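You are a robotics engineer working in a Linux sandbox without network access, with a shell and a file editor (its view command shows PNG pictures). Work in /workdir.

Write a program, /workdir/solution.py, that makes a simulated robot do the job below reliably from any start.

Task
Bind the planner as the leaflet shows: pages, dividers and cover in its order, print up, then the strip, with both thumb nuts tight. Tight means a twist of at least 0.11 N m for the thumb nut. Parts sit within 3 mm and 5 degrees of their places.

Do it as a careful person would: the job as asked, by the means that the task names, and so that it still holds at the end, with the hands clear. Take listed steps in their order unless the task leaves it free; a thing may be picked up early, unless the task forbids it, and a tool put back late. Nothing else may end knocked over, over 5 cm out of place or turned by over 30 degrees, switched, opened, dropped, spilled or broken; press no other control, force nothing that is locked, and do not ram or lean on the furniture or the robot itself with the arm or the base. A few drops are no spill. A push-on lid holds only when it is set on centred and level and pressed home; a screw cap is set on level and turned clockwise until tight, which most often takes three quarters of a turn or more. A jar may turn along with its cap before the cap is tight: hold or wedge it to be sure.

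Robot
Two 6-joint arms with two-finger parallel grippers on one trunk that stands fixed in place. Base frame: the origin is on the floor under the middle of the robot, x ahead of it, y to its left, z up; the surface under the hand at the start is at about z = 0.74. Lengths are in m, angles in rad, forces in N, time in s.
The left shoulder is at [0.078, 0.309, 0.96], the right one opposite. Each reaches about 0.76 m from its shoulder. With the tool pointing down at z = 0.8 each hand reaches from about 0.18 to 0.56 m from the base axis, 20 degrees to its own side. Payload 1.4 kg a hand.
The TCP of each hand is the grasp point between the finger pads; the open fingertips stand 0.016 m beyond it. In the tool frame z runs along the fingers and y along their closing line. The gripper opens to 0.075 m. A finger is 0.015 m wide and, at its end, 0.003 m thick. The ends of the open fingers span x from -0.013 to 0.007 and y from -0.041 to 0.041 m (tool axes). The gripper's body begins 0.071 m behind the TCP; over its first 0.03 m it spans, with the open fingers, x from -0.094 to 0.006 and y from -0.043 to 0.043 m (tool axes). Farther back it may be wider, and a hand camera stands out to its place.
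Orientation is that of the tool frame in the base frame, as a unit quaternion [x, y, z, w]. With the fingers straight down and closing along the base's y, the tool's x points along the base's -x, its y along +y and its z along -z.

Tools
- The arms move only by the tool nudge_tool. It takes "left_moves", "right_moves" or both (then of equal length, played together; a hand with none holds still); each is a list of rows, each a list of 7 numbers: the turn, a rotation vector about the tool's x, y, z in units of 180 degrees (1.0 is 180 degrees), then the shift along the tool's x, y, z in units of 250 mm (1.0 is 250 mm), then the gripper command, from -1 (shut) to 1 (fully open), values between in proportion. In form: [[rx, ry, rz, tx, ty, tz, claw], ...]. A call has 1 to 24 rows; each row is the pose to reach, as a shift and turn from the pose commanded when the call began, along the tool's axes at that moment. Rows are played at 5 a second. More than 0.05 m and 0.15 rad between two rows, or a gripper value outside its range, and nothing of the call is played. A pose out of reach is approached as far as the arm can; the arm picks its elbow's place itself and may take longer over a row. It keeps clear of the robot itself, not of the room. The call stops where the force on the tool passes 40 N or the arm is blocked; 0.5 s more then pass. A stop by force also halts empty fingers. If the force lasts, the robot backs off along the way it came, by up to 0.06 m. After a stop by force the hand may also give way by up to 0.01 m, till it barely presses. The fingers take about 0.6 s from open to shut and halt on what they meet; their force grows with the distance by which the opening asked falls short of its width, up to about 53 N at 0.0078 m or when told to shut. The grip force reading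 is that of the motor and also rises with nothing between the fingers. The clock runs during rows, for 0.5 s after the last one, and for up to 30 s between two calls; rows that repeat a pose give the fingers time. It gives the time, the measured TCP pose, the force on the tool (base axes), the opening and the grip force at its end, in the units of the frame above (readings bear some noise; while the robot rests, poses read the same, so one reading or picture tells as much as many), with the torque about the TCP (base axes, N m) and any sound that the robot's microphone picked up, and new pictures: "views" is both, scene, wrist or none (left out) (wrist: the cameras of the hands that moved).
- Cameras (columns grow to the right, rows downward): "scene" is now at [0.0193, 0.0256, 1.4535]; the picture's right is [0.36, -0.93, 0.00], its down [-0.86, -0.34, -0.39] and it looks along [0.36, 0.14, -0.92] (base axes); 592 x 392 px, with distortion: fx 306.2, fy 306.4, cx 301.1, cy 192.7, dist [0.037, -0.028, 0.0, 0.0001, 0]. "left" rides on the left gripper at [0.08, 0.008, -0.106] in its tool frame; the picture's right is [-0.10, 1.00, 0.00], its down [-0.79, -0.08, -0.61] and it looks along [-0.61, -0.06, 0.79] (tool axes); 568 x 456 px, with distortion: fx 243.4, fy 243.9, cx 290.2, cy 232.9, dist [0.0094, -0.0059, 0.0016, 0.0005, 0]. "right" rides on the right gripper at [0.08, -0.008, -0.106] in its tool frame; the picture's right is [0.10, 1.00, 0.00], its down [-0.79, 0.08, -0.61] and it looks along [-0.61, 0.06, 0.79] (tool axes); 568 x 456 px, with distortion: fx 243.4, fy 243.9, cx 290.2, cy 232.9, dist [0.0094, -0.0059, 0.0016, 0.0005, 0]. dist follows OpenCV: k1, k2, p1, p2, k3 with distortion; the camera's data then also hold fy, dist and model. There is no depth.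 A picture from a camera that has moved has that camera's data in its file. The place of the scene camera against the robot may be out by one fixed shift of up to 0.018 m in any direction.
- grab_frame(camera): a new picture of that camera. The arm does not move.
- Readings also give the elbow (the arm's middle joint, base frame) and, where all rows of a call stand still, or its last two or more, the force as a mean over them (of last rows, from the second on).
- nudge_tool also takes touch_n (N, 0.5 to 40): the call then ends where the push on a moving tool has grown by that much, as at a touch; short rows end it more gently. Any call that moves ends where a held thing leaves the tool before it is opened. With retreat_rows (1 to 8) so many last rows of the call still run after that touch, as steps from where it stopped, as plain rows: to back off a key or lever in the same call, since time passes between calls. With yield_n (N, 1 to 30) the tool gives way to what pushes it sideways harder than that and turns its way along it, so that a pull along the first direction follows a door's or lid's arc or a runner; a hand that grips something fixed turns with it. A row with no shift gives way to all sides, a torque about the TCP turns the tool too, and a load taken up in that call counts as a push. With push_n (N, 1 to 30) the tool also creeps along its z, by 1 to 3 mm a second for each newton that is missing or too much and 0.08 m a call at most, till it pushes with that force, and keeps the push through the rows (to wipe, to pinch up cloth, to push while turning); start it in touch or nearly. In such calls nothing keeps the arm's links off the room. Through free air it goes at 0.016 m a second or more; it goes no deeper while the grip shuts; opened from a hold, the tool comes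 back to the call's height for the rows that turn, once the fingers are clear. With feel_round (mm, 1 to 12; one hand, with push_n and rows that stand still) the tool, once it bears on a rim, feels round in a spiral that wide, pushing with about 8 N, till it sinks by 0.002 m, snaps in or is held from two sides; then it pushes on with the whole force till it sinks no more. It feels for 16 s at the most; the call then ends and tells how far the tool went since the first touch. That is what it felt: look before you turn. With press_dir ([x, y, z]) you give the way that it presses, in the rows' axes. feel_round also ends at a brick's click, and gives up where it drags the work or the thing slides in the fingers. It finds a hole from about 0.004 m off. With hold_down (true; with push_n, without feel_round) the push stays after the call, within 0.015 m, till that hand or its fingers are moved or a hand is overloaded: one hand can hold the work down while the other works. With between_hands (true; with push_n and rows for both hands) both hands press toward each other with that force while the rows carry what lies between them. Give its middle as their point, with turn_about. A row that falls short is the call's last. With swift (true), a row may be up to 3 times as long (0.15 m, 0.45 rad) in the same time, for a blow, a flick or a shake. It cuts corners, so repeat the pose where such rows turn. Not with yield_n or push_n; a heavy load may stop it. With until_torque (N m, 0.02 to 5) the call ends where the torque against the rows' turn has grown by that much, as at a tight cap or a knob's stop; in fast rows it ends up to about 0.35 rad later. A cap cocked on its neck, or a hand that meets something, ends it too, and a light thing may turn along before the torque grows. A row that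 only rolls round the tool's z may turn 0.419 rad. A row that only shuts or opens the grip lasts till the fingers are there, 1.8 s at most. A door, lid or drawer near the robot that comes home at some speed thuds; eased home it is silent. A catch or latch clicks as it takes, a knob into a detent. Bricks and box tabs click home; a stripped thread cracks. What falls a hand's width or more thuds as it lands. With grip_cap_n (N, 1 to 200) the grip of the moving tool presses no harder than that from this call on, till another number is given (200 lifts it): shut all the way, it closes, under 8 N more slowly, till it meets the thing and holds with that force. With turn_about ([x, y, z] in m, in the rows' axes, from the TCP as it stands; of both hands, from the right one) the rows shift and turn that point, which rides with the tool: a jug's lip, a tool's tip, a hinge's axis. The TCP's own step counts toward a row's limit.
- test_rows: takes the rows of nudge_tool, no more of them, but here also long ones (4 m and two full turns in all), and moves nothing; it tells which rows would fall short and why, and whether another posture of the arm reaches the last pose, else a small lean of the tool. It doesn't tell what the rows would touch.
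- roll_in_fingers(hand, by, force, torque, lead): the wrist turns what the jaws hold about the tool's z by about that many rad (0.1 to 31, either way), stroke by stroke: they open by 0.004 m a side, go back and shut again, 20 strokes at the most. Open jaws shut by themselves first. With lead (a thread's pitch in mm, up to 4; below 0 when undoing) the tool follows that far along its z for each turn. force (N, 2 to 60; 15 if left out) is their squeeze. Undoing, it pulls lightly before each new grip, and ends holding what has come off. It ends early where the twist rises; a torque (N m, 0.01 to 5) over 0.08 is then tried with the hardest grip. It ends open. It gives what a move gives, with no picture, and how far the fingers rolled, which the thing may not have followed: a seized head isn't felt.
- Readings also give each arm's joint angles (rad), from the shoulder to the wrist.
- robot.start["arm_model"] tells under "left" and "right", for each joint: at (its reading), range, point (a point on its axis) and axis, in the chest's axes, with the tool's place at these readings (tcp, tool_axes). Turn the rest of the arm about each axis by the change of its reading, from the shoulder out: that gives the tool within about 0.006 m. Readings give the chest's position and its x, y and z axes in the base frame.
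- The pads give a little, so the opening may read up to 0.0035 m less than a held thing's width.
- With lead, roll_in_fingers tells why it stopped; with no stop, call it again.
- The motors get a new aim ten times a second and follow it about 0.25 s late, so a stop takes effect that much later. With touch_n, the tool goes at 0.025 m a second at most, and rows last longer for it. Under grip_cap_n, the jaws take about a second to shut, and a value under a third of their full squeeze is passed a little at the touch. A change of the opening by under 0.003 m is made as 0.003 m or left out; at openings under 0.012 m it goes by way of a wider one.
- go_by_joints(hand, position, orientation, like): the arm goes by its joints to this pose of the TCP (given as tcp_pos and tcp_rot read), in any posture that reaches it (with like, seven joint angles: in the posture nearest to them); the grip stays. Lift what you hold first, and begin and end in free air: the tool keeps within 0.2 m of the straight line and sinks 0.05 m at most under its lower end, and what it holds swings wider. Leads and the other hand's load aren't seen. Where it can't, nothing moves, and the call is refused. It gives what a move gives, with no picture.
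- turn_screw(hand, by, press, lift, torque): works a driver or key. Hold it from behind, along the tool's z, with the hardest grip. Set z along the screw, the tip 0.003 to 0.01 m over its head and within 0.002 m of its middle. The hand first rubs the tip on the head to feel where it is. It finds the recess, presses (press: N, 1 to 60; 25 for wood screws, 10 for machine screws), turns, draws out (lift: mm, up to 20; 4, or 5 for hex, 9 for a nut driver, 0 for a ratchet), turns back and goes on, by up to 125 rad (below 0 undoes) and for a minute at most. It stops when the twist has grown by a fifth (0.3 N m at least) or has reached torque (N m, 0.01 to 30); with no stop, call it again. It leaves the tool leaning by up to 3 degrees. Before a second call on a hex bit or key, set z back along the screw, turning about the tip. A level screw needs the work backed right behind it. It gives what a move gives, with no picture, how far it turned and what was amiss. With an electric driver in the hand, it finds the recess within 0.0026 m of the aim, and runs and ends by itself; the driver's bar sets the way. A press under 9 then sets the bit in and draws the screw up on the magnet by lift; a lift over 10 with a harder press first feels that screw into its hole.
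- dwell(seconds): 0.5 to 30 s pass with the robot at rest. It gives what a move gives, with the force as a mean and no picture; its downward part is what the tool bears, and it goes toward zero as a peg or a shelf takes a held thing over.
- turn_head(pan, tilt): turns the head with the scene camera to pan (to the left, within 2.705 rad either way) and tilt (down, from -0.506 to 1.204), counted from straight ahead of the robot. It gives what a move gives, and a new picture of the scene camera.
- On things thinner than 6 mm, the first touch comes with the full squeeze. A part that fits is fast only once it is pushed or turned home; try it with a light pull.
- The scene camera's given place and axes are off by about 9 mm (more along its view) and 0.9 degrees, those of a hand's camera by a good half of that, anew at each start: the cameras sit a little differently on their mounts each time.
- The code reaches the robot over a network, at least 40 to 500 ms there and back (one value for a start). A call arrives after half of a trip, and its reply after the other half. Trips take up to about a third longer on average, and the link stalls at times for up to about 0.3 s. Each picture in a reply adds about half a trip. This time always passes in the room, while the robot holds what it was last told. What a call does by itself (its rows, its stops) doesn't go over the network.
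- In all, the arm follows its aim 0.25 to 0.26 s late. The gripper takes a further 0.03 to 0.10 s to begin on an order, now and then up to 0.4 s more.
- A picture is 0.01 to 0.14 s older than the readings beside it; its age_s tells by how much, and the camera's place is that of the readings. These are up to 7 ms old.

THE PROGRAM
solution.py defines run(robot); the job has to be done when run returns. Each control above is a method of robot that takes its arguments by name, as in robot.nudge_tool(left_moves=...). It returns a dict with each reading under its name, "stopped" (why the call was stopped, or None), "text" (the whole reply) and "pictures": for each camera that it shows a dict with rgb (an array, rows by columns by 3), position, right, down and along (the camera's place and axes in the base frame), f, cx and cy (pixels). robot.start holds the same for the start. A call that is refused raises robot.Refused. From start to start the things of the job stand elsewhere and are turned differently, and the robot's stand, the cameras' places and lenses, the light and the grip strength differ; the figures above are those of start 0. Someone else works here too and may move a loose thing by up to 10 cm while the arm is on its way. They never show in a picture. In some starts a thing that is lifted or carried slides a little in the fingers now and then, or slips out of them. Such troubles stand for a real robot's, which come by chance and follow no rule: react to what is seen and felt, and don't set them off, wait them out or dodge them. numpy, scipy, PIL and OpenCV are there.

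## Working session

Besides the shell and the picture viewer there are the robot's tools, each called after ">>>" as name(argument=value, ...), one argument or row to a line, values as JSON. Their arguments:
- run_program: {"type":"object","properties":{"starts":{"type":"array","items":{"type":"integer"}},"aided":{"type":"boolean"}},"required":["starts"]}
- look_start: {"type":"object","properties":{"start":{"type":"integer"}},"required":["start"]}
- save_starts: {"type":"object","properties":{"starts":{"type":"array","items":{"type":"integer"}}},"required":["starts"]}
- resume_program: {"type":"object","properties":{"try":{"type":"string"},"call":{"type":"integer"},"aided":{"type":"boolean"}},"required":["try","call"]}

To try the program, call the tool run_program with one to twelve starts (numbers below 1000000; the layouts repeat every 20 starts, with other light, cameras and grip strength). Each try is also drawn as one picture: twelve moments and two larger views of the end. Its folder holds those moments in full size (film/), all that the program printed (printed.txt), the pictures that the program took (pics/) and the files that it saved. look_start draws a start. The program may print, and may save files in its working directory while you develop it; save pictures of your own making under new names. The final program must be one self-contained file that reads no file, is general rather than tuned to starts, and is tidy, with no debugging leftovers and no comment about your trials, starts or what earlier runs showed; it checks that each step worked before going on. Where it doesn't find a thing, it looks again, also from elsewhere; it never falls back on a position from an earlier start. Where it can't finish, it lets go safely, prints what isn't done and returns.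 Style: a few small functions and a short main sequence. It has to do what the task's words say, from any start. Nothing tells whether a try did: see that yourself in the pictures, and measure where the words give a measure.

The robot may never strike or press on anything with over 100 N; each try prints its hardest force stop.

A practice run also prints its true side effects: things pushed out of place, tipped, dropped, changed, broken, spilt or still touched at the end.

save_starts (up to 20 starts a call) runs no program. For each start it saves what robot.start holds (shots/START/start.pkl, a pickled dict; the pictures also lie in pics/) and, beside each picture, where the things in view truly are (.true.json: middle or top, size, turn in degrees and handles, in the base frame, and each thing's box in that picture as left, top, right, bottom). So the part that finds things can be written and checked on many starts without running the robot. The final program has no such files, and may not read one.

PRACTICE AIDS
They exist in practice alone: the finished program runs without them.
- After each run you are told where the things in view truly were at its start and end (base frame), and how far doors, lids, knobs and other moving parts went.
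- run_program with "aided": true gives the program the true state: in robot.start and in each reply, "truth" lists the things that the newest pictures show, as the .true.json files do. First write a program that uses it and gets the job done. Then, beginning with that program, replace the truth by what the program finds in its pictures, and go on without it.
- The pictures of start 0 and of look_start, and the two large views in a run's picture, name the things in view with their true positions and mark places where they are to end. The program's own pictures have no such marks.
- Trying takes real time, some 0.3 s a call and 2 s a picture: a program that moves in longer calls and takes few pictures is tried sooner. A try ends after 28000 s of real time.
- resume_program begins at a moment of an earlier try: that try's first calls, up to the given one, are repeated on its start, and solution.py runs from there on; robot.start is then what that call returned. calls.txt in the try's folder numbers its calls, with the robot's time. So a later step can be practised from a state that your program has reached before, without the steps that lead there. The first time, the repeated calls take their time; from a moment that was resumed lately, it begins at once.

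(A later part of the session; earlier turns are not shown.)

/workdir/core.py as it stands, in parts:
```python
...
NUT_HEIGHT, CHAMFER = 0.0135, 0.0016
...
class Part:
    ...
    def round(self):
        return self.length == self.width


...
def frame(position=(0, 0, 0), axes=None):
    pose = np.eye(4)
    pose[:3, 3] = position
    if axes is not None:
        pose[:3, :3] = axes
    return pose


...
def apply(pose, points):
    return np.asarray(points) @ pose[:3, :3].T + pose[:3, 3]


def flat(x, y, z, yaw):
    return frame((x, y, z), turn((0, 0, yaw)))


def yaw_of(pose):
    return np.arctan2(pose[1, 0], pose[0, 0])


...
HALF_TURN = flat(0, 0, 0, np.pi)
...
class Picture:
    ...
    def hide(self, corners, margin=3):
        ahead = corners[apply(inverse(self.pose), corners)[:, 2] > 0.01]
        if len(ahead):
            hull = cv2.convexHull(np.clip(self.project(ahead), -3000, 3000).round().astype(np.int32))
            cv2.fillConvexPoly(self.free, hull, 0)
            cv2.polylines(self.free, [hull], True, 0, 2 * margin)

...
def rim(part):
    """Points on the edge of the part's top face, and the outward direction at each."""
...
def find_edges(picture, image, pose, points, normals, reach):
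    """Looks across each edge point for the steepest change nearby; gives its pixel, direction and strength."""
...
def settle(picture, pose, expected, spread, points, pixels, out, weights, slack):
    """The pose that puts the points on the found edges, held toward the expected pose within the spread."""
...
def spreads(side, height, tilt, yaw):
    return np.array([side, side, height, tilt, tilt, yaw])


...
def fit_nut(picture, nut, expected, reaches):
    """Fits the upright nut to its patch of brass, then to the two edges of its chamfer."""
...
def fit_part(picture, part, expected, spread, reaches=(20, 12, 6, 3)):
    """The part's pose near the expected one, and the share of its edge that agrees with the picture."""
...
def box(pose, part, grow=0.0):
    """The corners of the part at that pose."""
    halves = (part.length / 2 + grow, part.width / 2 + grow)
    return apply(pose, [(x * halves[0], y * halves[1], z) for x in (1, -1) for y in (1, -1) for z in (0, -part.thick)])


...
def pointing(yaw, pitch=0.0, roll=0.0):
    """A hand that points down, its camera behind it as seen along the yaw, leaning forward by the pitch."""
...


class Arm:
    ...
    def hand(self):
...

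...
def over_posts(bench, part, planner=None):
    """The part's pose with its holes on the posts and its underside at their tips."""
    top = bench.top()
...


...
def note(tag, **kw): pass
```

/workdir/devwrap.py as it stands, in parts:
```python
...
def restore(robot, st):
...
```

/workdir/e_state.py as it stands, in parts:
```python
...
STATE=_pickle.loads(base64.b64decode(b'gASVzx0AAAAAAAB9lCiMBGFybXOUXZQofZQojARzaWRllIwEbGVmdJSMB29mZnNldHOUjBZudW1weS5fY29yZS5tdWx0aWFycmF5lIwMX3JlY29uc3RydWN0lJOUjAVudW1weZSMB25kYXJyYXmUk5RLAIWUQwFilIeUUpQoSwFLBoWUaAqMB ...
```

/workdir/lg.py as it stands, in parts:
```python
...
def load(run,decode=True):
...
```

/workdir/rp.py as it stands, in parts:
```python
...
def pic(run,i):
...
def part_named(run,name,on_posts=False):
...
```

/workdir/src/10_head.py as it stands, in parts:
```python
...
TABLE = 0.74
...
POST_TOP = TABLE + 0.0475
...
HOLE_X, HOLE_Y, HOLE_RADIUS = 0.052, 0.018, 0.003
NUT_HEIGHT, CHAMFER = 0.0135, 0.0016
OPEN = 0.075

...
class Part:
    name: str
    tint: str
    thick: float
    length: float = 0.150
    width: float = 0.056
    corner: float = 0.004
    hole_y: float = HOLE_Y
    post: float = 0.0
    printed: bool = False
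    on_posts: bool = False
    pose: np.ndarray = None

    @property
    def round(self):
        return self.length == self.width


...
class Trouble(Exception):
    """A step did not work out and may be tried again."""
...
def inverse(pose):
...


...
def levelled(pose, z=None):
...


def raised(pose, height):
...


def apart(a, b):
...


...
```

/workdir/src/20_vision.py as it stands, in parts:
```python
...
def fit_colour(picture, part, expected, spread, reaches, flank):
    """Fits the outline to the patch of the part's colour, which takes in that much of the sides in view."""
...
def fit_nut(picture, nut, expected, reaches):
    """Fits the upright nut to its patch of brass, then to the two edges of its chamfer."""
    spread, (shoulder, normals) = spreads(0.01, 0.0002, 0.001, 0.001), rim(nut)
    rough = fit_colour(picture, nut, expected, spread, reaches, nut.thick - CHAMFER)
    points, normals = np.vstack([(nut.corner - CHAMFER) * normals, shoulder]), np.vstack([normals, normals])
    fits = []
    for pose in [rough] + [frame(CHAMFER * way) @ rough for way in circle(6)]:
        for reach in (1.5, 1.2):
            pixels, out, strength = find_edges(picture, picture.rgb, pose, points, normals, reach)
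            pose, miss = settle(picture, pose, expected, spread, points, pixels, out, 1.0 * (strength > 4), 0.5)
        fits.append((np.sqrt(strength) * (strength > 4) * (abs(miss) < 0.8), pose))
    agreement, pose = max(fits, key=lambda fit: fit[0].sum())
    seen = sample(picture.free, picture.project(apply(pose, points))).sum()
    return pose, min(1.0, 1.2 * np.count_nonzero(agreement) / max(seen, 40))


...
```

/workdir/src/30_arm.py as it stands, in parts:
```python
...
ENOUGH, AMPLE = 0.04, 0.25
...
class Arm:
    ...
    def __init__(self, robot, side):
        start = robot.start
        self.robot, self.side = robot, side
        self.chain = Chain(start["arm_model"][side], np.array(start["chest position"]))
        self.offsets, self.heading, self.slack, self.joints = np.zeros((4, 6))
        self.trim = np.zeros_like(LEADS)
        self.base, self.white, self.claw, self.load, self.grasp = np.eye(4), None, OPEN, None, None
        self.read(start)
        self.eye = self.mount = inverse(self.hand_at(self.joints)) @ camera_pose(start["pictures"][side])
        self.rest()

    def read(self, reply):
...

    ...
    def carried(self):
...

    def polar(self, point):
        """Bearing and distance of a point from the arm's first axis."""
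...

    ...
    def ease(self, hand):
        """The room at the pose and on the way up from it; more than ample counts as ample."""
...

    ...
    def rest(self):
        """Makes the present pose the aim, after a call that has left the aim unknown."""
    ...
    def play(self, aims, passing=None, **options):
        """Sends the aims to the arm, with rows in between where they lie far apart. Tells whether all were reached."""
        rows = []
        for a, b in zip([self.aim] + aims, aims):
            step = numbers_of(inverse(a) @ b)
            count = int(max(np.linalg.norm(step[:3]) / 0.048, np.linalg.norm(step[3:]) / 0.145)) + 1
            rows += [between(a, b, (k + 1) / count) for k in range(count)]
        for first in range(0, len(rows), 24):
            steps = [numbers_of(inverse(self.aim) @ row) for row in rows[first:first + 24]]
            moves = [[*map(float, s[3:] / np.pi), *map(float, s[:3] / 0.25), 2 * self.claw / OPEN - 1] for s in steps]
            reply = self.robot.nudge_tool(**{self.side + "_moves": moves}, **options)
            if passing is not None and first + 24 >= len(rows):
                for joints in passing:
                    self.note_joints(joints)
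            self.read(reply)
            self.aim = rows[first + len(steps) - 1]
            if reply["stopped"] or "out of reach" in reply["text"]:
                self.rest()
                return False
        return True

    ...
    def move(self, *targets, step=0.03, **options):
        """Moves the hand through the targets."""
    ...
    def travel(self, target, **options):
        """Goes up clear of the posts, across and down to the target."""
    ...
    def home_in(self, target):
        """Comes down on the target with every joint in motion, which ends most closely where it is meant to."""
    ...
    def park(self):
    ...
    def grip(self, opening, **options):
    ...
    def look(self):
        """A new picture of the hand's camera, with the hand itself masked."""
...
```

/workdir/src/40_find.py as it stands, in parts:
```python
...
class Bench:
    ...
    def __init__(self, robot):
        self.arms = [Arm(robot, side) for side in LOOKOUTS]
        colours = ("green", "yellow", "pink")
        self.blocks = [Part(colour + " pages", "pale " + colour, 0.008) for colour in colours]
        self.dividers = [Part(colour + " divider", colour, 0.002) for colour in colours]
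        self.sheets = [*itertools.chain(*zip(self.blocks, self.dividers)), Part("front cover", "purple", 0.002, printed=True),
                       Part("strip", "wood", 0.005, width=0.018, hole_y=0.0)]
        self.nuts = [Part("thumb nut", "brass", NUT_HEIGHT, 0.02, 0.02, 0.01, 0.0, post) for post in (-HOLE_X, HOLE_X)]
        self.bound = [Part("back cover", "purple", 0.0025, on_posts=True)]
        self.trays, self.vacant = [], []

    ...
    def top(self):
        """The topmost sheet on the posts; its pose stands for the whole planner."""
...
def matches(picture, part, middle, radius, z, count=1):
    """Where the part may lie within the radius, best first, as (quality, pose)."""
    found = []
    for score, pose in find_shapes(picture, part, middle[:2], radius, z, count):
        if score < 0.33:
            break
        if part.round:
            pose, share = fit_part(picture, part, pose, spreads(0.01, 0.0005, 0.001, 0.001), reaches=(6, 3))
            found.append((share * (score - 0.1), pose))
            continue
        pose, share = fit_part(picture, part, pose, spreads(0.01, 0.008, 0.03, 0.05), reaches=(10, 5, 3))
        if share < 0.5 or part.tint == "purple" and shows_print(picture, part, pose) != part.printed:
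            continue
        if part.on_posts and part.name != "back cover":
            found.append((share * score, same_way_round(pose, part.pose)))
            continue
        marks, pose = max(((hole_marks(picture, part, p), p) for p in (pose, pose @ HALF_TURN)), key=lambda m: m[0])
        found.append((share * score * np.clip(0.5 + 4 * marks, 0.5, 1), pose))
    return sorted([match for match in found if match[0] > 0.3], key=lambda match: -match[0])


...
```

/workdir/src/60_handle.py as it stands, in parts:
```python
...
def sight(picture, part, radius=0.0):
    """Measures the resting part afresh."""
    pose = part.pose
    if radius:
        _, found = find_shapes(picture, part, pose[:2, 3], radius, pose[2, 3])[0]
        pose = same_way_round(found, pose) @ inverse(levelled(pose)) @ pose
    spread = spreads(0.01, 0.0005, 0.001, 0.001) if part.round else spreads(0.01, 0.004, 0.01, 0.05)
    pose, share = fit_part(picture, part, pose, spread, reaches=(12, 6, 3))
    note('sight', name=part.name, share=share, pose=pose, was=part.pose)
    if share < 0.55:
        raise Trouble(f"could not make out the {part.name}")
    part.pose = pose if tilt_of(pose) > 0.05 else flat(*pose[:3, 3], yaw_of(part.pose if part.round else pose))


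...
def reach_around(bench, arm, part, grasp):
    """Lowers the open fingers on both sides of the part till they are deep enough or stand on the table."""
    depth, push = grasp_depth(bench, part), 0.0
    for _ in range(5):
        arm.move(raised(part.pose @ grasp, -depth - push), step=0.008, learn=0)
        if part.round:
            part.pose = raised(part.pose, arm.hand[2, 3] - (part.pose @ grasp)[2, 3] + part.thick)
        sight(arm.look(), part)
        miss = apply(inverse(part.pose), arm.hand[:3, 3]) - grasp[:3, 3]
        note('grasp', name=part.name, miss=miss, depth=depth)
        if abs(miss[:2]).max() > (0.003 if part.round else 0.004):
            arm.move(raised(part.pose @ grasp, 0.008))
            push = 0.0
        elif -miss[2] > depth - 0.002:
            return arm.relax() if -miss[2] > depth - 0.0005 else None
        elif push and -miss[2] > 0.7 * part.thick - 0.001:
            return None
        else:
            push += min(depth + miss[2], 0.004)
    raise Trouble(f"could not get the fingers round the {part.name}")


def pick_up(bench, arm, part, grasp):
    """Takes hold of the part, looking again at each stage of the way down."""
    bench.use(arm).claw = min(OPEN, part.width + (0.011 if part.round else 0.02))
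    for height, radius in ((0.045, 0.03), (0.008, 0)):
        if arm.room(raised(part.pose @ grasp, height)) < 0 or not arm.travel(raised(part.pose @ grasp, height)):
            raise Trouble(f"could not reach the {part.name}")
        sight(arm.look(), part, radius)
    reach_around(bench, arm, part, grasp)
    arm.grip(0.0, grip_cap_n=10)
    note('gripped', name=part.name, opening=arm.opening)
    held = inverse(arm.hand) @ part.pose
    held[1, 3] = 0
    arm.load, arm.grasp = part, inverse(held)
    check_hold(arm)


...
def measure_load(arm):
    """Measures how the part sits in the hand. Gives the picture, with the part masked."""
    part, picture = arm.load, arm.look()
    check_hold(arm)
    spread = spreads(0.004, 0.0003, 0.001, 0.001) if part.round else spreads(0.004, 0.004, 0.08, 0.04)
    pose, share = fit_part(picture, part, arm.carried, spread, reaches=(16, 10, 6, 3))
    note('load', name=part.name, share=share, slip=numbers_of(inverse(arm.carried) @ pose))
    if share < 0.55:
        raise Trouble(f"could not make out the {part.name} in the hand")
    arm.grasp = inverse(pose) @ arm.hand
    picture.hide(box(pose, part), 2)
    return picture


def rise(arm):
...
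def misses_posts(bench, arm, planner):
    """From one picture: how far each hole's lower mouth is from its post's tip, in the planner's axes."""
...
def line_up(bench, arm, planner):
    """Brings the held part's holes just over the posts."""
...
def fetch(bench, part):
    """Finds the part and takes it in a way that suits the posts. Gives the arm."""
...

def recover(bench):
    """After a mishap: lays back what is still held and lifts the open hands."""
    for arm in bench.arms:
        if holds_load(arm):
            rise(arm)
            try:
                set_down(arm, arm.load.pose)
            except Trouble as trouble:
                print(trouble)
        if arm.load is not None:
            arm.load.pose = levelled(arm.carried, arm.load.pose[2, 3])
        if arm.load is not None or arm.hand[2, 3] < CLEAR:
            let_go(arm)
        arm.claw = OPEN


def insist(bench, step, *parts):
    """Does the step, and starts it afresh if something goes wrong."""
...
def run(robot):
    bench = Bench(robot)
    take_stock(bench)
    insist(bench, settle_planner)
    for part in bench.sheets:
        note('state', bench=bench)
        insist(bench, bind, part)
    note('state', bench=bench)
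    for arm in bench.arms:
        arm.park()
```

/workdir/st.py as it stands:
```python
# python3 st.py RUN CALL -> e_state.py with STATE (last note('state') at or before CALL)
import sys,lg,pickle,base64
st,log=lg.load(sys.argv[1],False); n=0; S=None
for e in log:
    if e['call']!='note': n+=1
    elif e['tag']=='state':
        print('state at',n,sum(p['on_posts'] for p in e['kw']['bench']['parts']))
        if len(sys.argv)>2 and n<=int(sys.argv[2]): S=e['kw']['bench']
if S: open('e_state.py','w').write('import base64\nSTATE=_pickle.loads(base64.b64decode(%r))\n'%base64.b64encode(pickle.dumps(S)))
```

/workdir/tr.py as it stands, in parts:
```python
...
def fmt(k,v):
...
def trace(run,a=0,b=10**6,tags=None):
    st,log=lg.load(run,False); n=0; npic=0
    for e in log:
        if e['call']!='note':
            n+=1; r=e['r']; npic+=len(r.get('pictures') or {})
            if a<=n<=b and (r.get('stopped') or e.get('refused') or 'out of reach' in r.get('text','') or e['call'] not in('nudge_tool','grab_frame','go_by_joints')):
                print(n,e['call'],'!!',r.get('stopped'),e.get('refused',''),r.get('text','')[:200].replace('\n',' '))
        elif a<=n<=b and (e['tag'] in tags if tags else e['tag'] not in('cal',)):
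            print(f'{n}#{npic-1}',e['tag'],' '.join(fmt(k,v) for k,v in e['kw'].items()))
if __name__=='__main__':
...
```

View /workdir/v/b.png

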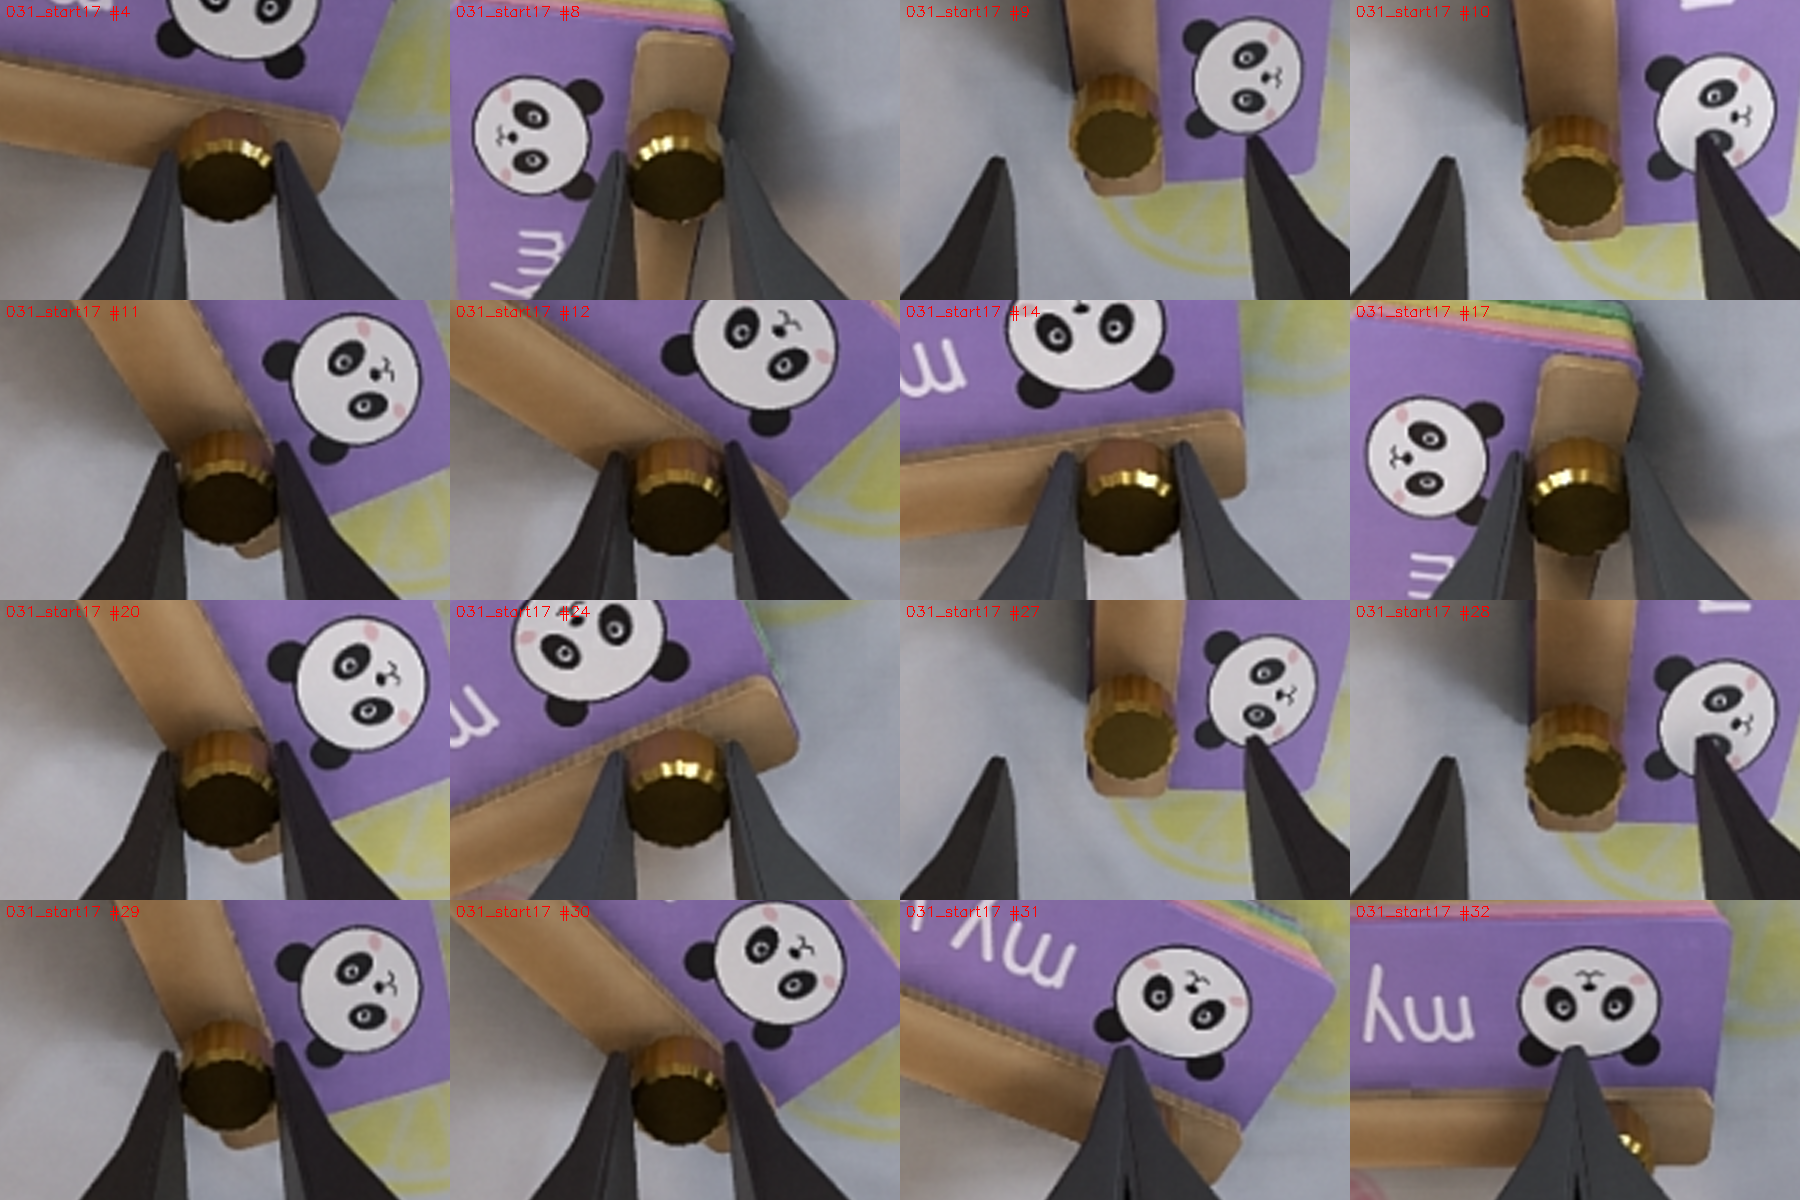

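```bash
cd /workdir; for r in runs/019_* runs/018_* runs/017_*; do n=$(basename $r); echo $n $(python3 tr.py $n grasp calibrated 2>/dev/null | grep -E "back cover" | sed 's/grasp back cover//; s/depth.*//' | tr '\n' ' '); done; python3 - <<'E'
import lg,glob,numpy as np
from core import *
for r in sorted(glob.glob('runs/019_*')):
    st,log=lg.load(r[5:],False)
    S=[e for e in log if e.get('tag')=='state']
    if S: print(r,[np.round((a['eye']-a['mount'])[:3,3]*1e3,1) for a in S[0]['kw']['bench']['arms']],[np.round(a['mount'][:3,3]*1e3,1) for a in S[0]['kw']['bench']['arms']],[np.round(a['base'][2,3]*1e3,1) for a in S[0]['kw']['bench']['arms']])
E
```

```text
019_start0 75#32 miss=-1.4 -1.0 -1.1 77#33 miss=-1.4 -1.0 -0.9 79#34 miss=-0.3 -0.8 -1.0 96#39 miss=1.8 -0.2 -3.6 126#46 miss=1.3 -0.0 -3.1
019_start12 73#32 miss=-0.2 -0.8 -3.9
019_start14 75#33 miss=-0.8 0.4 -3.6
019_start17 75#33 miss=-0.2 -0.1 -3.8
019_start3 77#33 miss=1.4 0.9 -3.6
019_start4 75#33 miss=1.5 -0.3 -3.1 90#37 miss=-0.0 0.2 -4.1
019_start5 75#33 miss=-1.7 0.3 -3.1
019_start7 75#33 miss=1.1 1.6 -4.5 90#37 miss=-1.1 -0.2 -3.4
018_start0 75#32 miss=0.1 -2.4 6.1 78#33 miss=0.5 0.3 5.0 81#34 miss=1.5 -0.5 5.4
018_start12 73#32 miss=-0.9 -0.6 1.0
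018_start14 75#33 miss=-1.6 0.5 1.9
018_start17 75#33 miss=2.2 -2.9 1.1
018_start3 77#33 miss=-1.2 1.4 5.5 80#34 miss=2.5 -0.7 4.7 83#35 miss=0.9 -1.7 6.3
018_start4 75#33 miss=1.5 0.9 0.5 90#37 miss=1.0 0.4 0.6
018_start5 95#42 miss=0.1 -0.0 2.1
018_start7 75#33 miss=0.7 -0.2 2.2 90#37 miss=-0.1 -0.9 1.9
017_start0
runs/019_start0 [array([-1.7,  2.3,  0.6]), array([-0.1,  3.4,  7. ])] [array([  79. ,    6.8, -121.6]), array([  78.7,   -7.7, -123.5])] [np.float64(2.3), np.float64(1.7)]
runs/019_start12 [array([-3.3, -0.9, -2. ]), array([ 1. ,  0.1, -7.4])] [array([  79.5,    9. , -122. ]), array([  79.9,   -7.8, -123.6])] [np.float64(1.7), np.float64(3.6)]
runs/019_start14 [array([ 5.9,  2.3, -3.6]), array([ 2.5, -1. , -5.1])] [array([  79.8,    9.2, -121.5]), array([  80.4,   -8. , -123.7])] [np.float64(0.0), np.float64(0.7)]
runs/019_start17 [array([ 0.6, -2.7,  1.8]), array([ 1.9, -0.3, -0.3])] [array([  78.6,    7.6, -121.7]), array([  79.6,   -7.3, -123.3])] [np.float64(-0.9), np.float64(1.2)]
runs/019_start3 [array([ 2.4,  3.4, -0.1]), array([ 3.2, -3.9, -7.2])] [array([  79.1,    6.2, -121.9]), array([  78.8,   -7.4, -123.2])] [np.float64(1.0), np.float64(0.1)]
runs/019_start4 [array([-1. ,  2.2,  0.8]), array([ 4.5, -0.7, -1.1])] [array([  78.8,    7.2, -121.7]), array([  78.9,   -7.3, -123.4])] [np.float64(0.2), np.float64(-0.5)]
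runs/019_start5 [array([-10.7,  -4.2,   6.1]), array([-3.6,  0.7,  5.6])] [array([  78.3,    7.3, -122.1]), array([  79. ,   -7.2, -123.7])] [np.float64(1.1), np.float64(1.8)]
runs/019_start7 [array([ 11. ,  -1.1, -10.2]), array([-2.3, -0.5, -0.8])] [array([  78.1,    8.8, -121.8]), array([  79.7,   -7.4, -123.8])] [np.float64(2.1), np.float64(1.3)]
```

```bash
cd /workdir; cat > t26.py <<'E'
from rp import *
import sys
run=sys.argv[1]
nut=part_named(run,'thumb nut'); strip=part_named(run,'strip',True); fc=part_named(run,'front cover',True)
b,P,log=load(run)
def free(q,e):
    shoulder,normals=rim(nut); pts,nn=np.vstack([(nut.corner-CHAMFER)*normals,shoulder]),np.vstack([normals,normals]); pose=e
    for reach in (1.5,1.2,1.2):
        px,out,strength=find_edges(q,q.rgb,pose,pts,nn,reach); pose,miss=settle(q,pose,e,spreads(.02,.02,.001,.001),pts,px,out,1.0*(strength>4),.5)
    return pose
for i in map(int,sys.argv[2].split(',')):
    q=pic(run,i); T={t['name']:t for t in q.truth if t['centre'][2]>.77}
    t=T['thumb nut']; s=T['binding strip']
    n,sh=fit_nut(q,nut,flat(t['centre'][0]+.004,t['centre'][1],t['foot_top_z'][1],0),(12,6,3)); nf=free(q,n)
    e=flat(n[0,3],n[1,3],.780,np.radians(s['yaw']))@frame((-.052,0,0))
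    q.hide(box(n,nut),2)
    f,fs=fit_part(q,strip,e,spreads(.01,.01,.005,.05),(12,6,3))
    c,cs=fit_part(q,fc,e@HALF_TURN@frame((0,-.018,-.005)),spreads(.01,.01,.005,.05),(12,6,3))
    post=apply(f,(.052,0,0)); cam=q.pose[:3,3]; ray=n[:3,3]-cam; k=((post-cam)[:2]@ray[:2])/(ray[:2]@ray[:2]); at=cam+k*ray
    print(i,'hand %.1f roll %.1f'%((q.hand[2,3]-.74)*1e3,yaw_of(q.hand@pointing(0))),'strip z %.1f (%.2f) cover+5 %.1f (%.2f)'%((f[2,3]-.74)*1e3,fs,(c[2,3]-.735)*1e3,cs),'nut free %.1f  by post %.1f side %.1f  true %.0f'%((nf[2,3]-.74)*1e3,(at[2]-.74)*1e3,np.linalg.norm((at-post)[:2])*1e3,(t['foot_top_z'][1]-.74)*1e3))
E
python3 t26.py 029_start17 0,2,3,4,5,6,7,15,16,17,30,31,32,36,37,38; python3 t26.py 031_start17 0,2,4,5,8,9,10,11,12,14,17,24,27,28,29
```

```text
0 hand 42.0 roll -0.2 strip z 39.9 (0.98) cover+5 40.1 (0.79) nut free 51.0  by post 57.5 side 4.0  true 58
2 hand 40.4 roll -1.7 strip z 38.8 (0.96) cover+5 37.1 (0.86) nut free 52.9  by post 54.4 side 1.4  true 58
3 hand 65.7 roll 1.2 strip z 38.9 (0.98) cover+5 37.6 (1.00) nut free 54.3  by post 58.0 side 0.1  true 58
4 hand 47.1 roll 1.3 strip z 39.5 (1.00) cover+5 38.7 (0.96) nut free 54.7  by post 58.0 side 0.1  true 58
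5 hand 44.5 roll -1.7 strip z 39.7 (1.00) cover+5 36.4 (0.81) nut free 52.1  by post 54.8 side 1.6  true 58
6 hand 65.4 roll 1.3 strip z 39.1 (1.00) cover+5 37.4 (1.00) nut free 54.0  by post 58.0 side 0.2  true 58
7 hand 45.4 roll 1.2 strip z 39.1 (1.00) cover+5 38.7 (0.98) nut free 54.8  by post 58.0 side 0.2  true 58
15 hand 64.6 roll 1.3 strip z 38.9 (1.02) cover+5 37.1 (0.98) nut free 52.3  by post 57.0 side 0.4  true 57
16 hand 45.8 roll 1.2 strip z 39.2 (0.98) cover+5 37.9 (0.96) nut free 53.6  by post 57.0 side 0.4  true 57
17 hand 43.5 roll -1.7 strip z 39.5 (0.96) cover+5 36.3 (0.93) nut free 50.7  by post 53.1 side 0.2  true 56
30 hand 63.7 roll 1.2 strip z 38.7 (0.98) cover+5 37.2 (0.98) nut free 49.7  by post 55.0 side 0.3  true 55
31 hand 47.4 roll 1.2 strip z 39.2 (0.96) cover+5 37.3 (1.00) nut free 50.8  by post 55.0 side 0.3  true 55
32 hand 45.6 roll -1.7 strip z 39.5 (0.98) cover+5 36.8 (0.90) nut free 49.6  by post 51.9 side 1.1  true 54
36 hand 64.9 roll 1.2 strip z 39.5 (0.98) cover+5 37.0 (1.00) nut free 49.7  by post 54.6 side 0.2  true 54
37 hand 47.1 roll 1.2 strip z 39.5 (0.94) cover+5 37.9 (1.00) nut free 50.2  by post 54.0 side 0.3  true 54
38 hand 44.8 roll -1.7 strip z 39.9 (0.94) cover+5 36.6 (0.93) nut free 47.3  by post 52.1 side 2.4  true 53
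0 hand 46.7 roll 1.2 strip z 39.2 (0.98) cover+5 37.5 (1.00) nut free 49.8  by post 54.0 side 0.2  true 54
2 hand 44.9 roll 0.8 strip z 32.9 (0.98) cover+5 38.6 (1.00) nut free 46.7  by post 46.3 side 1.6  true 54
4 hand 44.7 roll -0.0 strip z 37.8 (0.96) cover+5 42.3 (0.81) nut free 48.2  by post 57.2 side 5.1  true 54
5 hand 44.5 roll -0.4 strip z 38.4 (0.98) cover+5 38.6 (0.82) nut free 47.6  by post 53.5 side 0.2  true 53
8 hand 43.8 roll -1.7 strip z 36.5 (0.95) cover+5 35.4 (0.95) nut free 46.8  by post 50.5 side 1.3  true 53
9 hand 61.5 roll 1.2 strip z 38.7 (0.98) cover+5 39.2 (0.95) nut free 49.8  by post 53.1 side 1.2  true 54
10 hand 45.8 roll 1.2 strip z 39.3 (0.96) cover+5 39.3 (0.98) nut free 49.2  by post 54.0 side 1.2  true 54
11 hand 39.6 roll 0.8 strip z 33.0 (1.00) cover+5 37.7 (0.99) nut free 47.5  by post 52.9 side 0.1  true 53
12 hand 35.8 roll 0.4 strip z 36.8 (0.99) cover+5 37.7 (0.66) nut free 48.2  by post 52.9 side 1.2  true 53
14 hand 34.8 roll -0.4 strip z 38.5 (1.00) cover+5 38.8 (0.83) nut free 47.2  by post 52.8 side 0.4  true 53
17 hand 34.6 roll -1.7 strip z 37.1 (0.88) cover+5 35.3 (0.88) nut free 48.5  by post 50.9 side 1.9  true 53
24 hand 34.2 roll -0.8 strip z 38.3 (0.95) cover+5 39.4 (0.82) nut free 46.6  by post 52.3 side 0.2  true 53
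27 hand 60.5 roll 1.2 strip z 39.1 (0.98) cover+5 38.6 (0.90) nut free 49.0  by post 53.0 side 0.9  true 53
28 hand 46.2 roll 1.2 strip z 38.4 (1.00) cover+5 39.3 (0.97) nut free 48.6  by post 52.4 side 1.0  true 53
29 hand 44.1 roll 0.8 strip z 35.6 (1.00) cover+5 38.3 (0.84) nut free 45.5  by post 48.8 side 2.0  true 53
```

```bash
cd /workdir; cp -r src src_031; python3 - <<'E'
s=open('src/10_head.py').read()
s=s.replace("NUT_HEIGHT, CHAMFER = 0.0135, 0.0016\n","NUT_HEIGHT, NUT_RADIUS, CHAMFER = 0.0135, 0.00968, 0.00155\n")
s=s.replace("    post: float = 0.0\n","    post: float = 0.0\n    turned: float = 0.0\n")
open('src/10_head.py','w').write(s)
s=open('src/40_find.py').read()
s=s.replace("""Part("thumb nut", "brass", NUT_HEIGHT, 0.02, 0.02, 0.01, 0.0, post) for post in (-HOLE_X, HOLE_X)]""",
"""Part("thumb nut", "brass", NUT_HEIGHT, 0.02, 0.02, NUT_RADIUS, 0.0, post)
                     for post in (-HOLE_X, HOLE_X)]""")
s=s.replace("pose, share = fit_part(picture, part, pose, spreads(0.01, 0.0005, 0.001, 0.001), reaches=(6, 3))","pose, share = fit_nut(picture, part, pose, (6, 3))")
open('src/40_find.py','w').write(s)
s=open('src/20_vision.py').read()
s=s.replace("spread, (shoulder, normals) = spreads(0.01, 0.0002, 0.001, 0.001), rim(nut)\n    rough = fit_colour(picture, nut, expected, spread, reaches, nut.thick - CHAMFER)\n",
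"rough = fit_colour(picture, nut, expected, spreads(0.01, 0.0002, 0.001, 0.001), reaches, nut.thick - CHAMFER)\n    spread, (shoulder, normals) = spreads(0.01, 0.003 if nut.on_posts else 0.0002, 0.001, 0.001), rim(nut)\n")
open('src/20_vision.py','w').write(s)
s=open('src/30_arm.py').read()
s=s.replace("""            self.aim = rows[first + len(steps) - 1]
""","""            self.aim, self.stopped = rows[first + len(steps) - 1], reply["stopped"] or ""
""")
s=s.replace("        self.read(start)\n","        self.stopped = \"\"\n        self.read(start)\n")
open('src/30_arm.py','w').write(s)
s=open('src/60_handle.py').read()
s=s.replace("""    spread = spreads(0.01, 0.0005, 0.001, 0.001) if part.round else spreads(0.01, 0.004, 0.01, 0.05)
    pose, share = fit_part(picture, part, pose, spread, reaches=(12, 6, 3))
""","""    pose, share = fit_part(picture, part, pose, spreads(0.01, 0.004, 0.01, 0.05), reaches=(12, 6, 3))
""")
s=s.replace("""    spread = spreads(0.004, 0.0003, 0.001, 0.001) if part.round else spreads(0.004, 0.004, 0.08, 0.04)
    pose, share = fit_part(picture, part, arm.carried, spread, reaches=(16, 10, 6, 3))
""","""    pose, share = fit_part(picture, part, arm.carried, spreads(0.004, 0.004, 0.08, 0.04), reaches=(16, 10, 6, 3))
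""")
s=s.replace("arm.hand[2, 3] - (part.pose @ grasp)[2, 3] + part.thick)","arm.hand[2, 3] - (part.pose @ grasp)[2, 3] + part.thick + 0.001)")
s=s.replace("""    arm.grip(0.0, grip_cap_n=10)
    note('gripped', name=part.name, opening=arm.opening)
    held = inverse(arm.hand) @ part.pose
    held[1, 3] = 0
""","""    held = inverse(arm.hand) @ part.pose
    held[1, 3] = 0
    arm.grip(0.0, grip_cap_n=25 if part.round else 10)
    note('gripped', name=part.name, opening=arm.opening)
""")
a=s.index("def recover(bench)")
main=s[a:]; s=s[:a].rstrip()+"\n"
open('src/60_handle.py','w').write(s)
main=main.replace("""    note('state', bench=bench)
    for arm in bench.arms:
        arm.park()""","""    for nut in bench.nuts:
        note('state', bench=bench)
        insist(bench, fasten, nut)
    note('state', bench=bench)
    for arm in bench.arms:
        arm.park()""")
open('src/80_main.py','w').write("\n\n# ---------------------------------------------------------------- the job\n\n"+main)
open('src/70_nuts.py','w').write('''

# ---------------------------------------------------------------- nuts

SINK, PITCH, GRIP_DEPTH = 0.0027, 0.0008, 0.011
FREE_RUN = 2 * np.pi * (POST_TOP - SINK - TABLE - 0.040) / PITCH
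RUN_DOWN, NIP_UP = dict(push_n=14, until_torque=0.1), dict(push_n=26, until_torque=0.24)


def carried_at(arm, z):
    """The pose of the held nut, moved along the camera's line of sight to that height."""
    ray = (arm.carried - arm.hand @ arm.eye)[:3, 3]
    return frame(ray * (z - arm.carried[2, 3]) / ray[2]) @ arm.carried


def set_on(bench, arm):
    """Sets the held nut over its post's tip. Where it lands beside it, the touch tells how it sits in the hand."""
    nut, planner = arm.load, bench.top().pose
    for _ in range(5):
        line_up(bench, arm, planner)
        arm.move(raised(arm.hand, -0.009), step=0.004, learn=0)
        misses_posts(bench, arm, planner)
        tip = over_posts(bench, nut)
        note('seton', miss=(carried_at(arm, tip[2, 3] - SINK) - tip)[:3, 3])
        if apart(carried_at(arm, tip[2, 3] - SINK), tip) < 0.0016:
            nut.pose, nut.on_posts, nut.turned, arm.load = raised(tip, -SINK), True, 0.0, None
            return
        arm.grasp = inverse(carried_at(arm, tip[2, 3])) @ arm.hand
        arm.move(raised(arm.hand, 0.015), step=0.008, hold=1)
    raise Trouble("could not set the thumb nut on its post")


def stroke_for(bench, arm, nut, firm):
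    """The hand's poses along the longest clockwise stroke in reach; in a firm one the fingertips stay over the strip."""
    def fits(hand):
        return arm.ease(hand) > ENOUGH and (not firm or abs(np.sin(yaw_of(hand) - yaw_of(bench.top().pose))) > 0.5)

    spot = nut.pose[:3, 3] - (0, 0, GRIP_DEPTH)
    hands = [frame(spot) @ pointing(arm.polar(spot)[0] + roll) for roll in np.arange(1.7, -1.71, -0.1)]
    return max((list(run) for fit, run in itertools.groupby(hands, fits) if fit), key=len, default=[])


def twist(arm, nut, angle, effort):
    """Turns the nut on, pressing the planner to the table so that it stays, and lets go. Tells whether it resisted."""
    arm.grip(0.0, grip_cap_n=55)
    if abs(arm.opening - nut.width) > 0.003:
        raise Trouble("missed the thumb nut")
    arm.play([arm.aim] * 5, push_n=effort["push_n"])
    start = arm.hand
    if arm.move(start @ flat(0, 0, 0, angle), hold=0, **effort):
        note('twisted', torque=arm.reply[arm.side + '_torque'][2], force=arm.reply[arm.side + '_finger_force'])
        arm.rest()
    resisted = "torque" in arm.stopped
    nut.turned += (yaw_of(start) - yaw_of(arm.hand) + 1) % (2 * np.pi) - 1
    note('twist', angle=angle, turned=nut.turned, sunk=1e3 * (start - arm.hand)[2, 3], stopped=arm.stopped)
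    arm.grip(0.045)
    rise(arm)
    return resisted


def sight_nut(bench, arm, nut):
    """Measures the nut on its post, and with it the planner."""
    picture, strip = arm.look(), bench.top()
    sight(picture, nut, 0.012)
    strip.pose = flat(*nut.pose[:2, 3], strip.pose[2, 3], yaw_of(strip.pose)) @ frame((-nut.post, 0, 0))
    picture.hide(box(nut.pose, nut))
    pose, share = fit_part(picture, strip, strip.pose, spreads(0.01, 0.001, 0.002, 0.2))
    note('strip', share=share, pose=pose)
    if share < 0.55:
        raise Trouble("could not make out the strip under the thumb nut")
    strip.pose = levelled(pose)


def stroke(bench, arm, nut, firm):
    """Takes the nut afresh and gives it one stroke. Tells whether it resisted."""
    arm.travel(raised(stroke_for(bench, arm, nut, firm)[0], 0.02))
    sight_nut(bench, arm, nut)
    hands = stroke_for(bench, arm, nut, firm)
    for _ in range(4):
        arm.home_in(frame(nut.pose[:3, 3] - (0, 0, GRIP_DEPTH), hands[0][:3, :3]))
        sight(arm.look(), nut)
        miss = apply(inverse(arm.hand), nut.pose[:3, 3]) + (0, 0, GRIP_DEPTH)
        note('around', miss=miss)
        if abs(miss).max() < 0.0022:
            break
    return twist(arm, nut, 0.1 * (len(hands) - 1), NIP_UP if firm else RUN_DOWN)


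def fasten(bench, nut):
    """Puts one nut on and screws it down till it has twice stopped the hand's firm twist."""
    arm = fetch(bench, nut)
    set_on(bench, arm)
    note('state', bench=bench)
    twist(arm, nut, 1.2, RUN_DOWN)
    while nut.turned < FREE_RUN - 3 and not stroke(bench, arm, nut, False):
        pass
    note('state', bench=bench)
    stops = 0
    while stops < 2 and nut.turned < FREE_RUN + 16:
        stops = (stops + 1) * stroke(bench, arm, nut, True)
''')
E
python3 st.py 019_start17 400 | tail -1; cat > e12.py <<'E'
def run(robot):
    bench = restore(robot, STATE)
    for nut in bench.nuts: nut.corner = NUT_RADIUS
    for nut in bench.nuts:
        note('state', bench=bench)
        if not nut.on_posts: insist(bench, fasten, nut)
    note('state', bench=bench)
    for arm in bench.arms: arm.park()
E
python3 build.py e_state.py e12.py
python3 - <<'E'
s=open('/workdir/tr.py').read()
s=s.replace("""            print(f'{n}#{npic-1}',e['tag'],' '.join(fmt(k,v) for k,v in e['kw'].items()))""","""            extra=''
            if e['tag'] in('twist','seton'):
                i=next(k for k,f in enumerate(log) if f is e)
                T=next((f['r']['truth'] for f in (log[i:] if e['tag']=='twist' else log[i::-1]) if f['r'].get('pictures') and f['r'].get('truth')),[])
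                S=[t for t in T if t['name']=='binding strip']
                extra=' || '+' '.join('%s z%.0f rel %.0f'%(t['centre'][:2],t['foot_top_z'][0]*1e3,(t['yaw']-S[0]['yaw'])%360) for t in T if 'nut' in t['name'] and t['centre'][2]>.77 and S)+(' strip %.0f'%S[0]['yaw'] if S else '')
            print(f'{n}#{npic-1}',e['tag'],' '.join(fmt(k,v) for k,v in e['kw'].items())+extra)""")
s=s.replace("if a<=n<=b and (r.get('stopped')","if a<=n<=b and 'torque' not in (r.get('stopped') or '') and (r.get('stopped')")
open('/workdir/tr.py','w').write(s)
E
```

```text
state at 399 9
```

>>> resume_program(
  try="019_start17",
  call=400,
  aided=true,
)

```text
start 17: the program ran to its end; ended at 1908 s after 388 calls; force stops 0; side effects: none; picture: runs/032_start17/film.png
truly, at the start (base frame, m): planner back cover middle [0.383, 0.189, 0.764], turned 137.0 degrees; green page block middle [0.304, 0.507, 0.756], turned 9.0 degrees; green divider middle [0.295, -0.156, 0.753], turned -4.0 degrees; yellow page block middle [0.317, 0.42, 0.756], turned 9.0 degrees; yellow divider middle [0.307, 0.02, 0.753], turned -4.0 degrees; pink page block middle [0.29, 0.594, 0.756], turned 9.0 degrees; pink divider middle [0.301, -0.068, 0.753], turned -4.0 degrees; planner front cover middle [0.452, 0.53, 0.753], turned -81.0 degrees; binding strip middle [0.445, -0.128, 0.754], turned -94.0 degrees; thumb nut middle [0.432, -0.015, 0.751], turned -94.0 degrees; thumb nut middle [0.472, 0.002, 0.751], turned -174.0 degrees; brown divider tray middle [0.353, -0.072, 0.746], turned -94.0 degrees; grey page tray middle [0.358, 0.515, 0.746], turned -81.0 degrees
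truly, at the end (base frame, m): planner back cover middle [0.248, 0.091, 0.773], turned -94.0 degrees; green page block middle [0.248, 0.089, 0.757], turned -93.0 degrees; green divider middle [0.248, 0.084, 0.762], turned -93.0 degrees; yellow page block middle [0.248, 0.09, 0.766], turned -93.0 degrees; yellow divider middle [0.247, 0.085, 0.772], turned -93.0 degrees; pink page block middle [0.248, 0.091, 0.776], turned -93.0 degrees; pink divider middle [0.247, 0.087, 0.782], turned -93.0 degrees; planner front cover middle [0.248, 0.093, 0.783], turned -93.0 degrees; binding strip middle [0.266, 0.091, 0.787], turned 86.0 degrees; thumb nut middle [0.269, 0.144, 0.789], turned -34.0 degrees; thumb nut middle [0.263, 0.042, 0.808], turned -13.0 degrees; brown divider tray middle [0.356, -0.075, 0.746], turned -94.0 degrees; grey page tray middle [0.358, 0.515, 0.746], turned -81.0 degrees; planner leaflet middle [0.643, 0.226, 0.873], turned -91.0 degrees
truly, parts that move: lilac notebook cover turns from 0 (shut) to 185 (open) degrees: -0 at the start, -0 to -0 on the way, -0 at the end; three-sticker case lid turns from 0 (shut) to 175 (open) degrees: -0 at the start, -0 to -0 on the way, -0 at the end; pink notebook cover turns from 0 (shut) to 185 (open) degrees: -0 at the start, -0 to -0 on the way, -0 at the end; four-sticker case lid turns from 0 (shut) to 175 (open) degrees: -0 at the start, -0 to -0 on the way, -0 at the end; four-sticker case catch turns from 0 (shut) to 80 (open) degrees: -0 at the start, -0 to -0 on the way, -0 at the end; flowered notebook cover turns from 0 (shut) to 185 (open) degrees: -0 at the start, -0 to -0 on the way, -0 at the end
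could not make out the thumb nut in the hand
run:1472 > insist:1366 > fasten:1332 > fetch:1226 > locate:862 Missing('the thumb nut was not found')
calls 388 cpu 79
```

```bash
cd /workdir; python3 tr.py 032_start17 twist twisted seton trouble | cut -c1-220
```

```text
48#17 seton miss=-0.0 -1.1 -2.7 || [0.287, 0.239] z787 rel 101 strip 74
51#17 twisted torque=0.04 force=53.9
52#17 twist angle=1.2 turned=1.19 sunk=2.64 stopped= || [0.29, 0.24] z785 rel 34 strip 74
64#19 twisted torque=0.04 force=53.7
65#19 twist angle=3.4 turned=4.58 sunk=0.655 stopped= || [0.291, 0.239] z784 rel 199 strip 73
77#21 twisted torque=0.07 force=54.1
78#21 twist angle=3.4 turned=7.98 sunk=0.881 stopped= || [0.292, 0.238] z784 rel 7 strip 73
90#23 twisted torque=0.06 force=53.8
91#23 twist angle=3.4 turned=11.4 sunk=0.798 stopped= || [0.292, 0.237] z783 rel 172 strip 73
103#25 twisted torque=0.05 force=54.5
104#25 twist angle=3.4 turned=14.8 sunk=0.753 stopped= || [0.293, 0.236] z783 rel 339 strip 73
116#27 twisted torque=0.04 force=53.7
117#27 twist angle=3.4 turned=18.2 sunk=0.735 stopped= || [0.294, 0.235] z783 rel 145 strip 72
129#29 twisted torque=0.02 force=53.7
130#29 twist angle=3.4 turned=21.5 sunk=0.802 stopped= || [0.295, 0.234] z782 rel 311 strip 72
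142#31 twisted torque=0.02 force=53.8
143#31 twist angle=3.4 turned=24.9 sunk=1.21 stopped= || [0.297, 0.233] z782 rel 119 strip 71
155#33 twisted torque=0.05 force=54.1
156#33 twist angle=3.4 turned=28.3 sunk=1.24 stopped= || [0.298, 0.232] z781 rel 282 strip 71
168#35 twisted torque=0.04 force=54.2
169#35 twist angle=3.4 turned=31.7 sunk=0.945 stopped= || [0.3, 0.231] z781 rel 90 strip 70
181#37 twisted torque=0.02 force=54.5
182#37 twist angle=3.4 turned=35.1 sunk=0.789 stopped= || [0.303, 0.229] z780 rel 256 strip 68
193#39 twisted torque=0.1 force=53.9
194#39 twist angle=2 turned=37.1 sunk=3.56 stopped= || [0.3, 0.228] z780 rel 138 strip 69
205#41 twisted torque=0.09 force=54
206#41 twist angle=2 turned=39.1 sunk=4.46 stopped= || [0.296, 0.227] z780 rel 23 strip 69
217#43 twisted torque=0.15 force=54.1
218#43 twist angle=2 turned=41 sunk=3.23 stopped= || [0.293, 0.225] z780 rel 278 strip 69
230#45 twist angle=1.9 turned=41.9 sunk=1.85 stopped=stopped in row 12 (left hand): the torque grew by the amount asked; the commanded pose is now the measured one || [0.289, 0.216] z780 rel 240 strip 63
241#47 twist angle=2 turned=42.1 sunk=2.2 stopped=stopped in row 7 (left hand): the torque grew by the amount asked; the commanded pose is now the measured one || [0.288, 0.215] z780 rel 240 strip 61
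299#66 seton miss=-1.1 -2.9 -2.7 || [0.288, 0.214] z780 rel 239 [0.237, 0.124] z785 rel 281 strip 61
302#67 trouble could not make out the thumb nut in the hand
```

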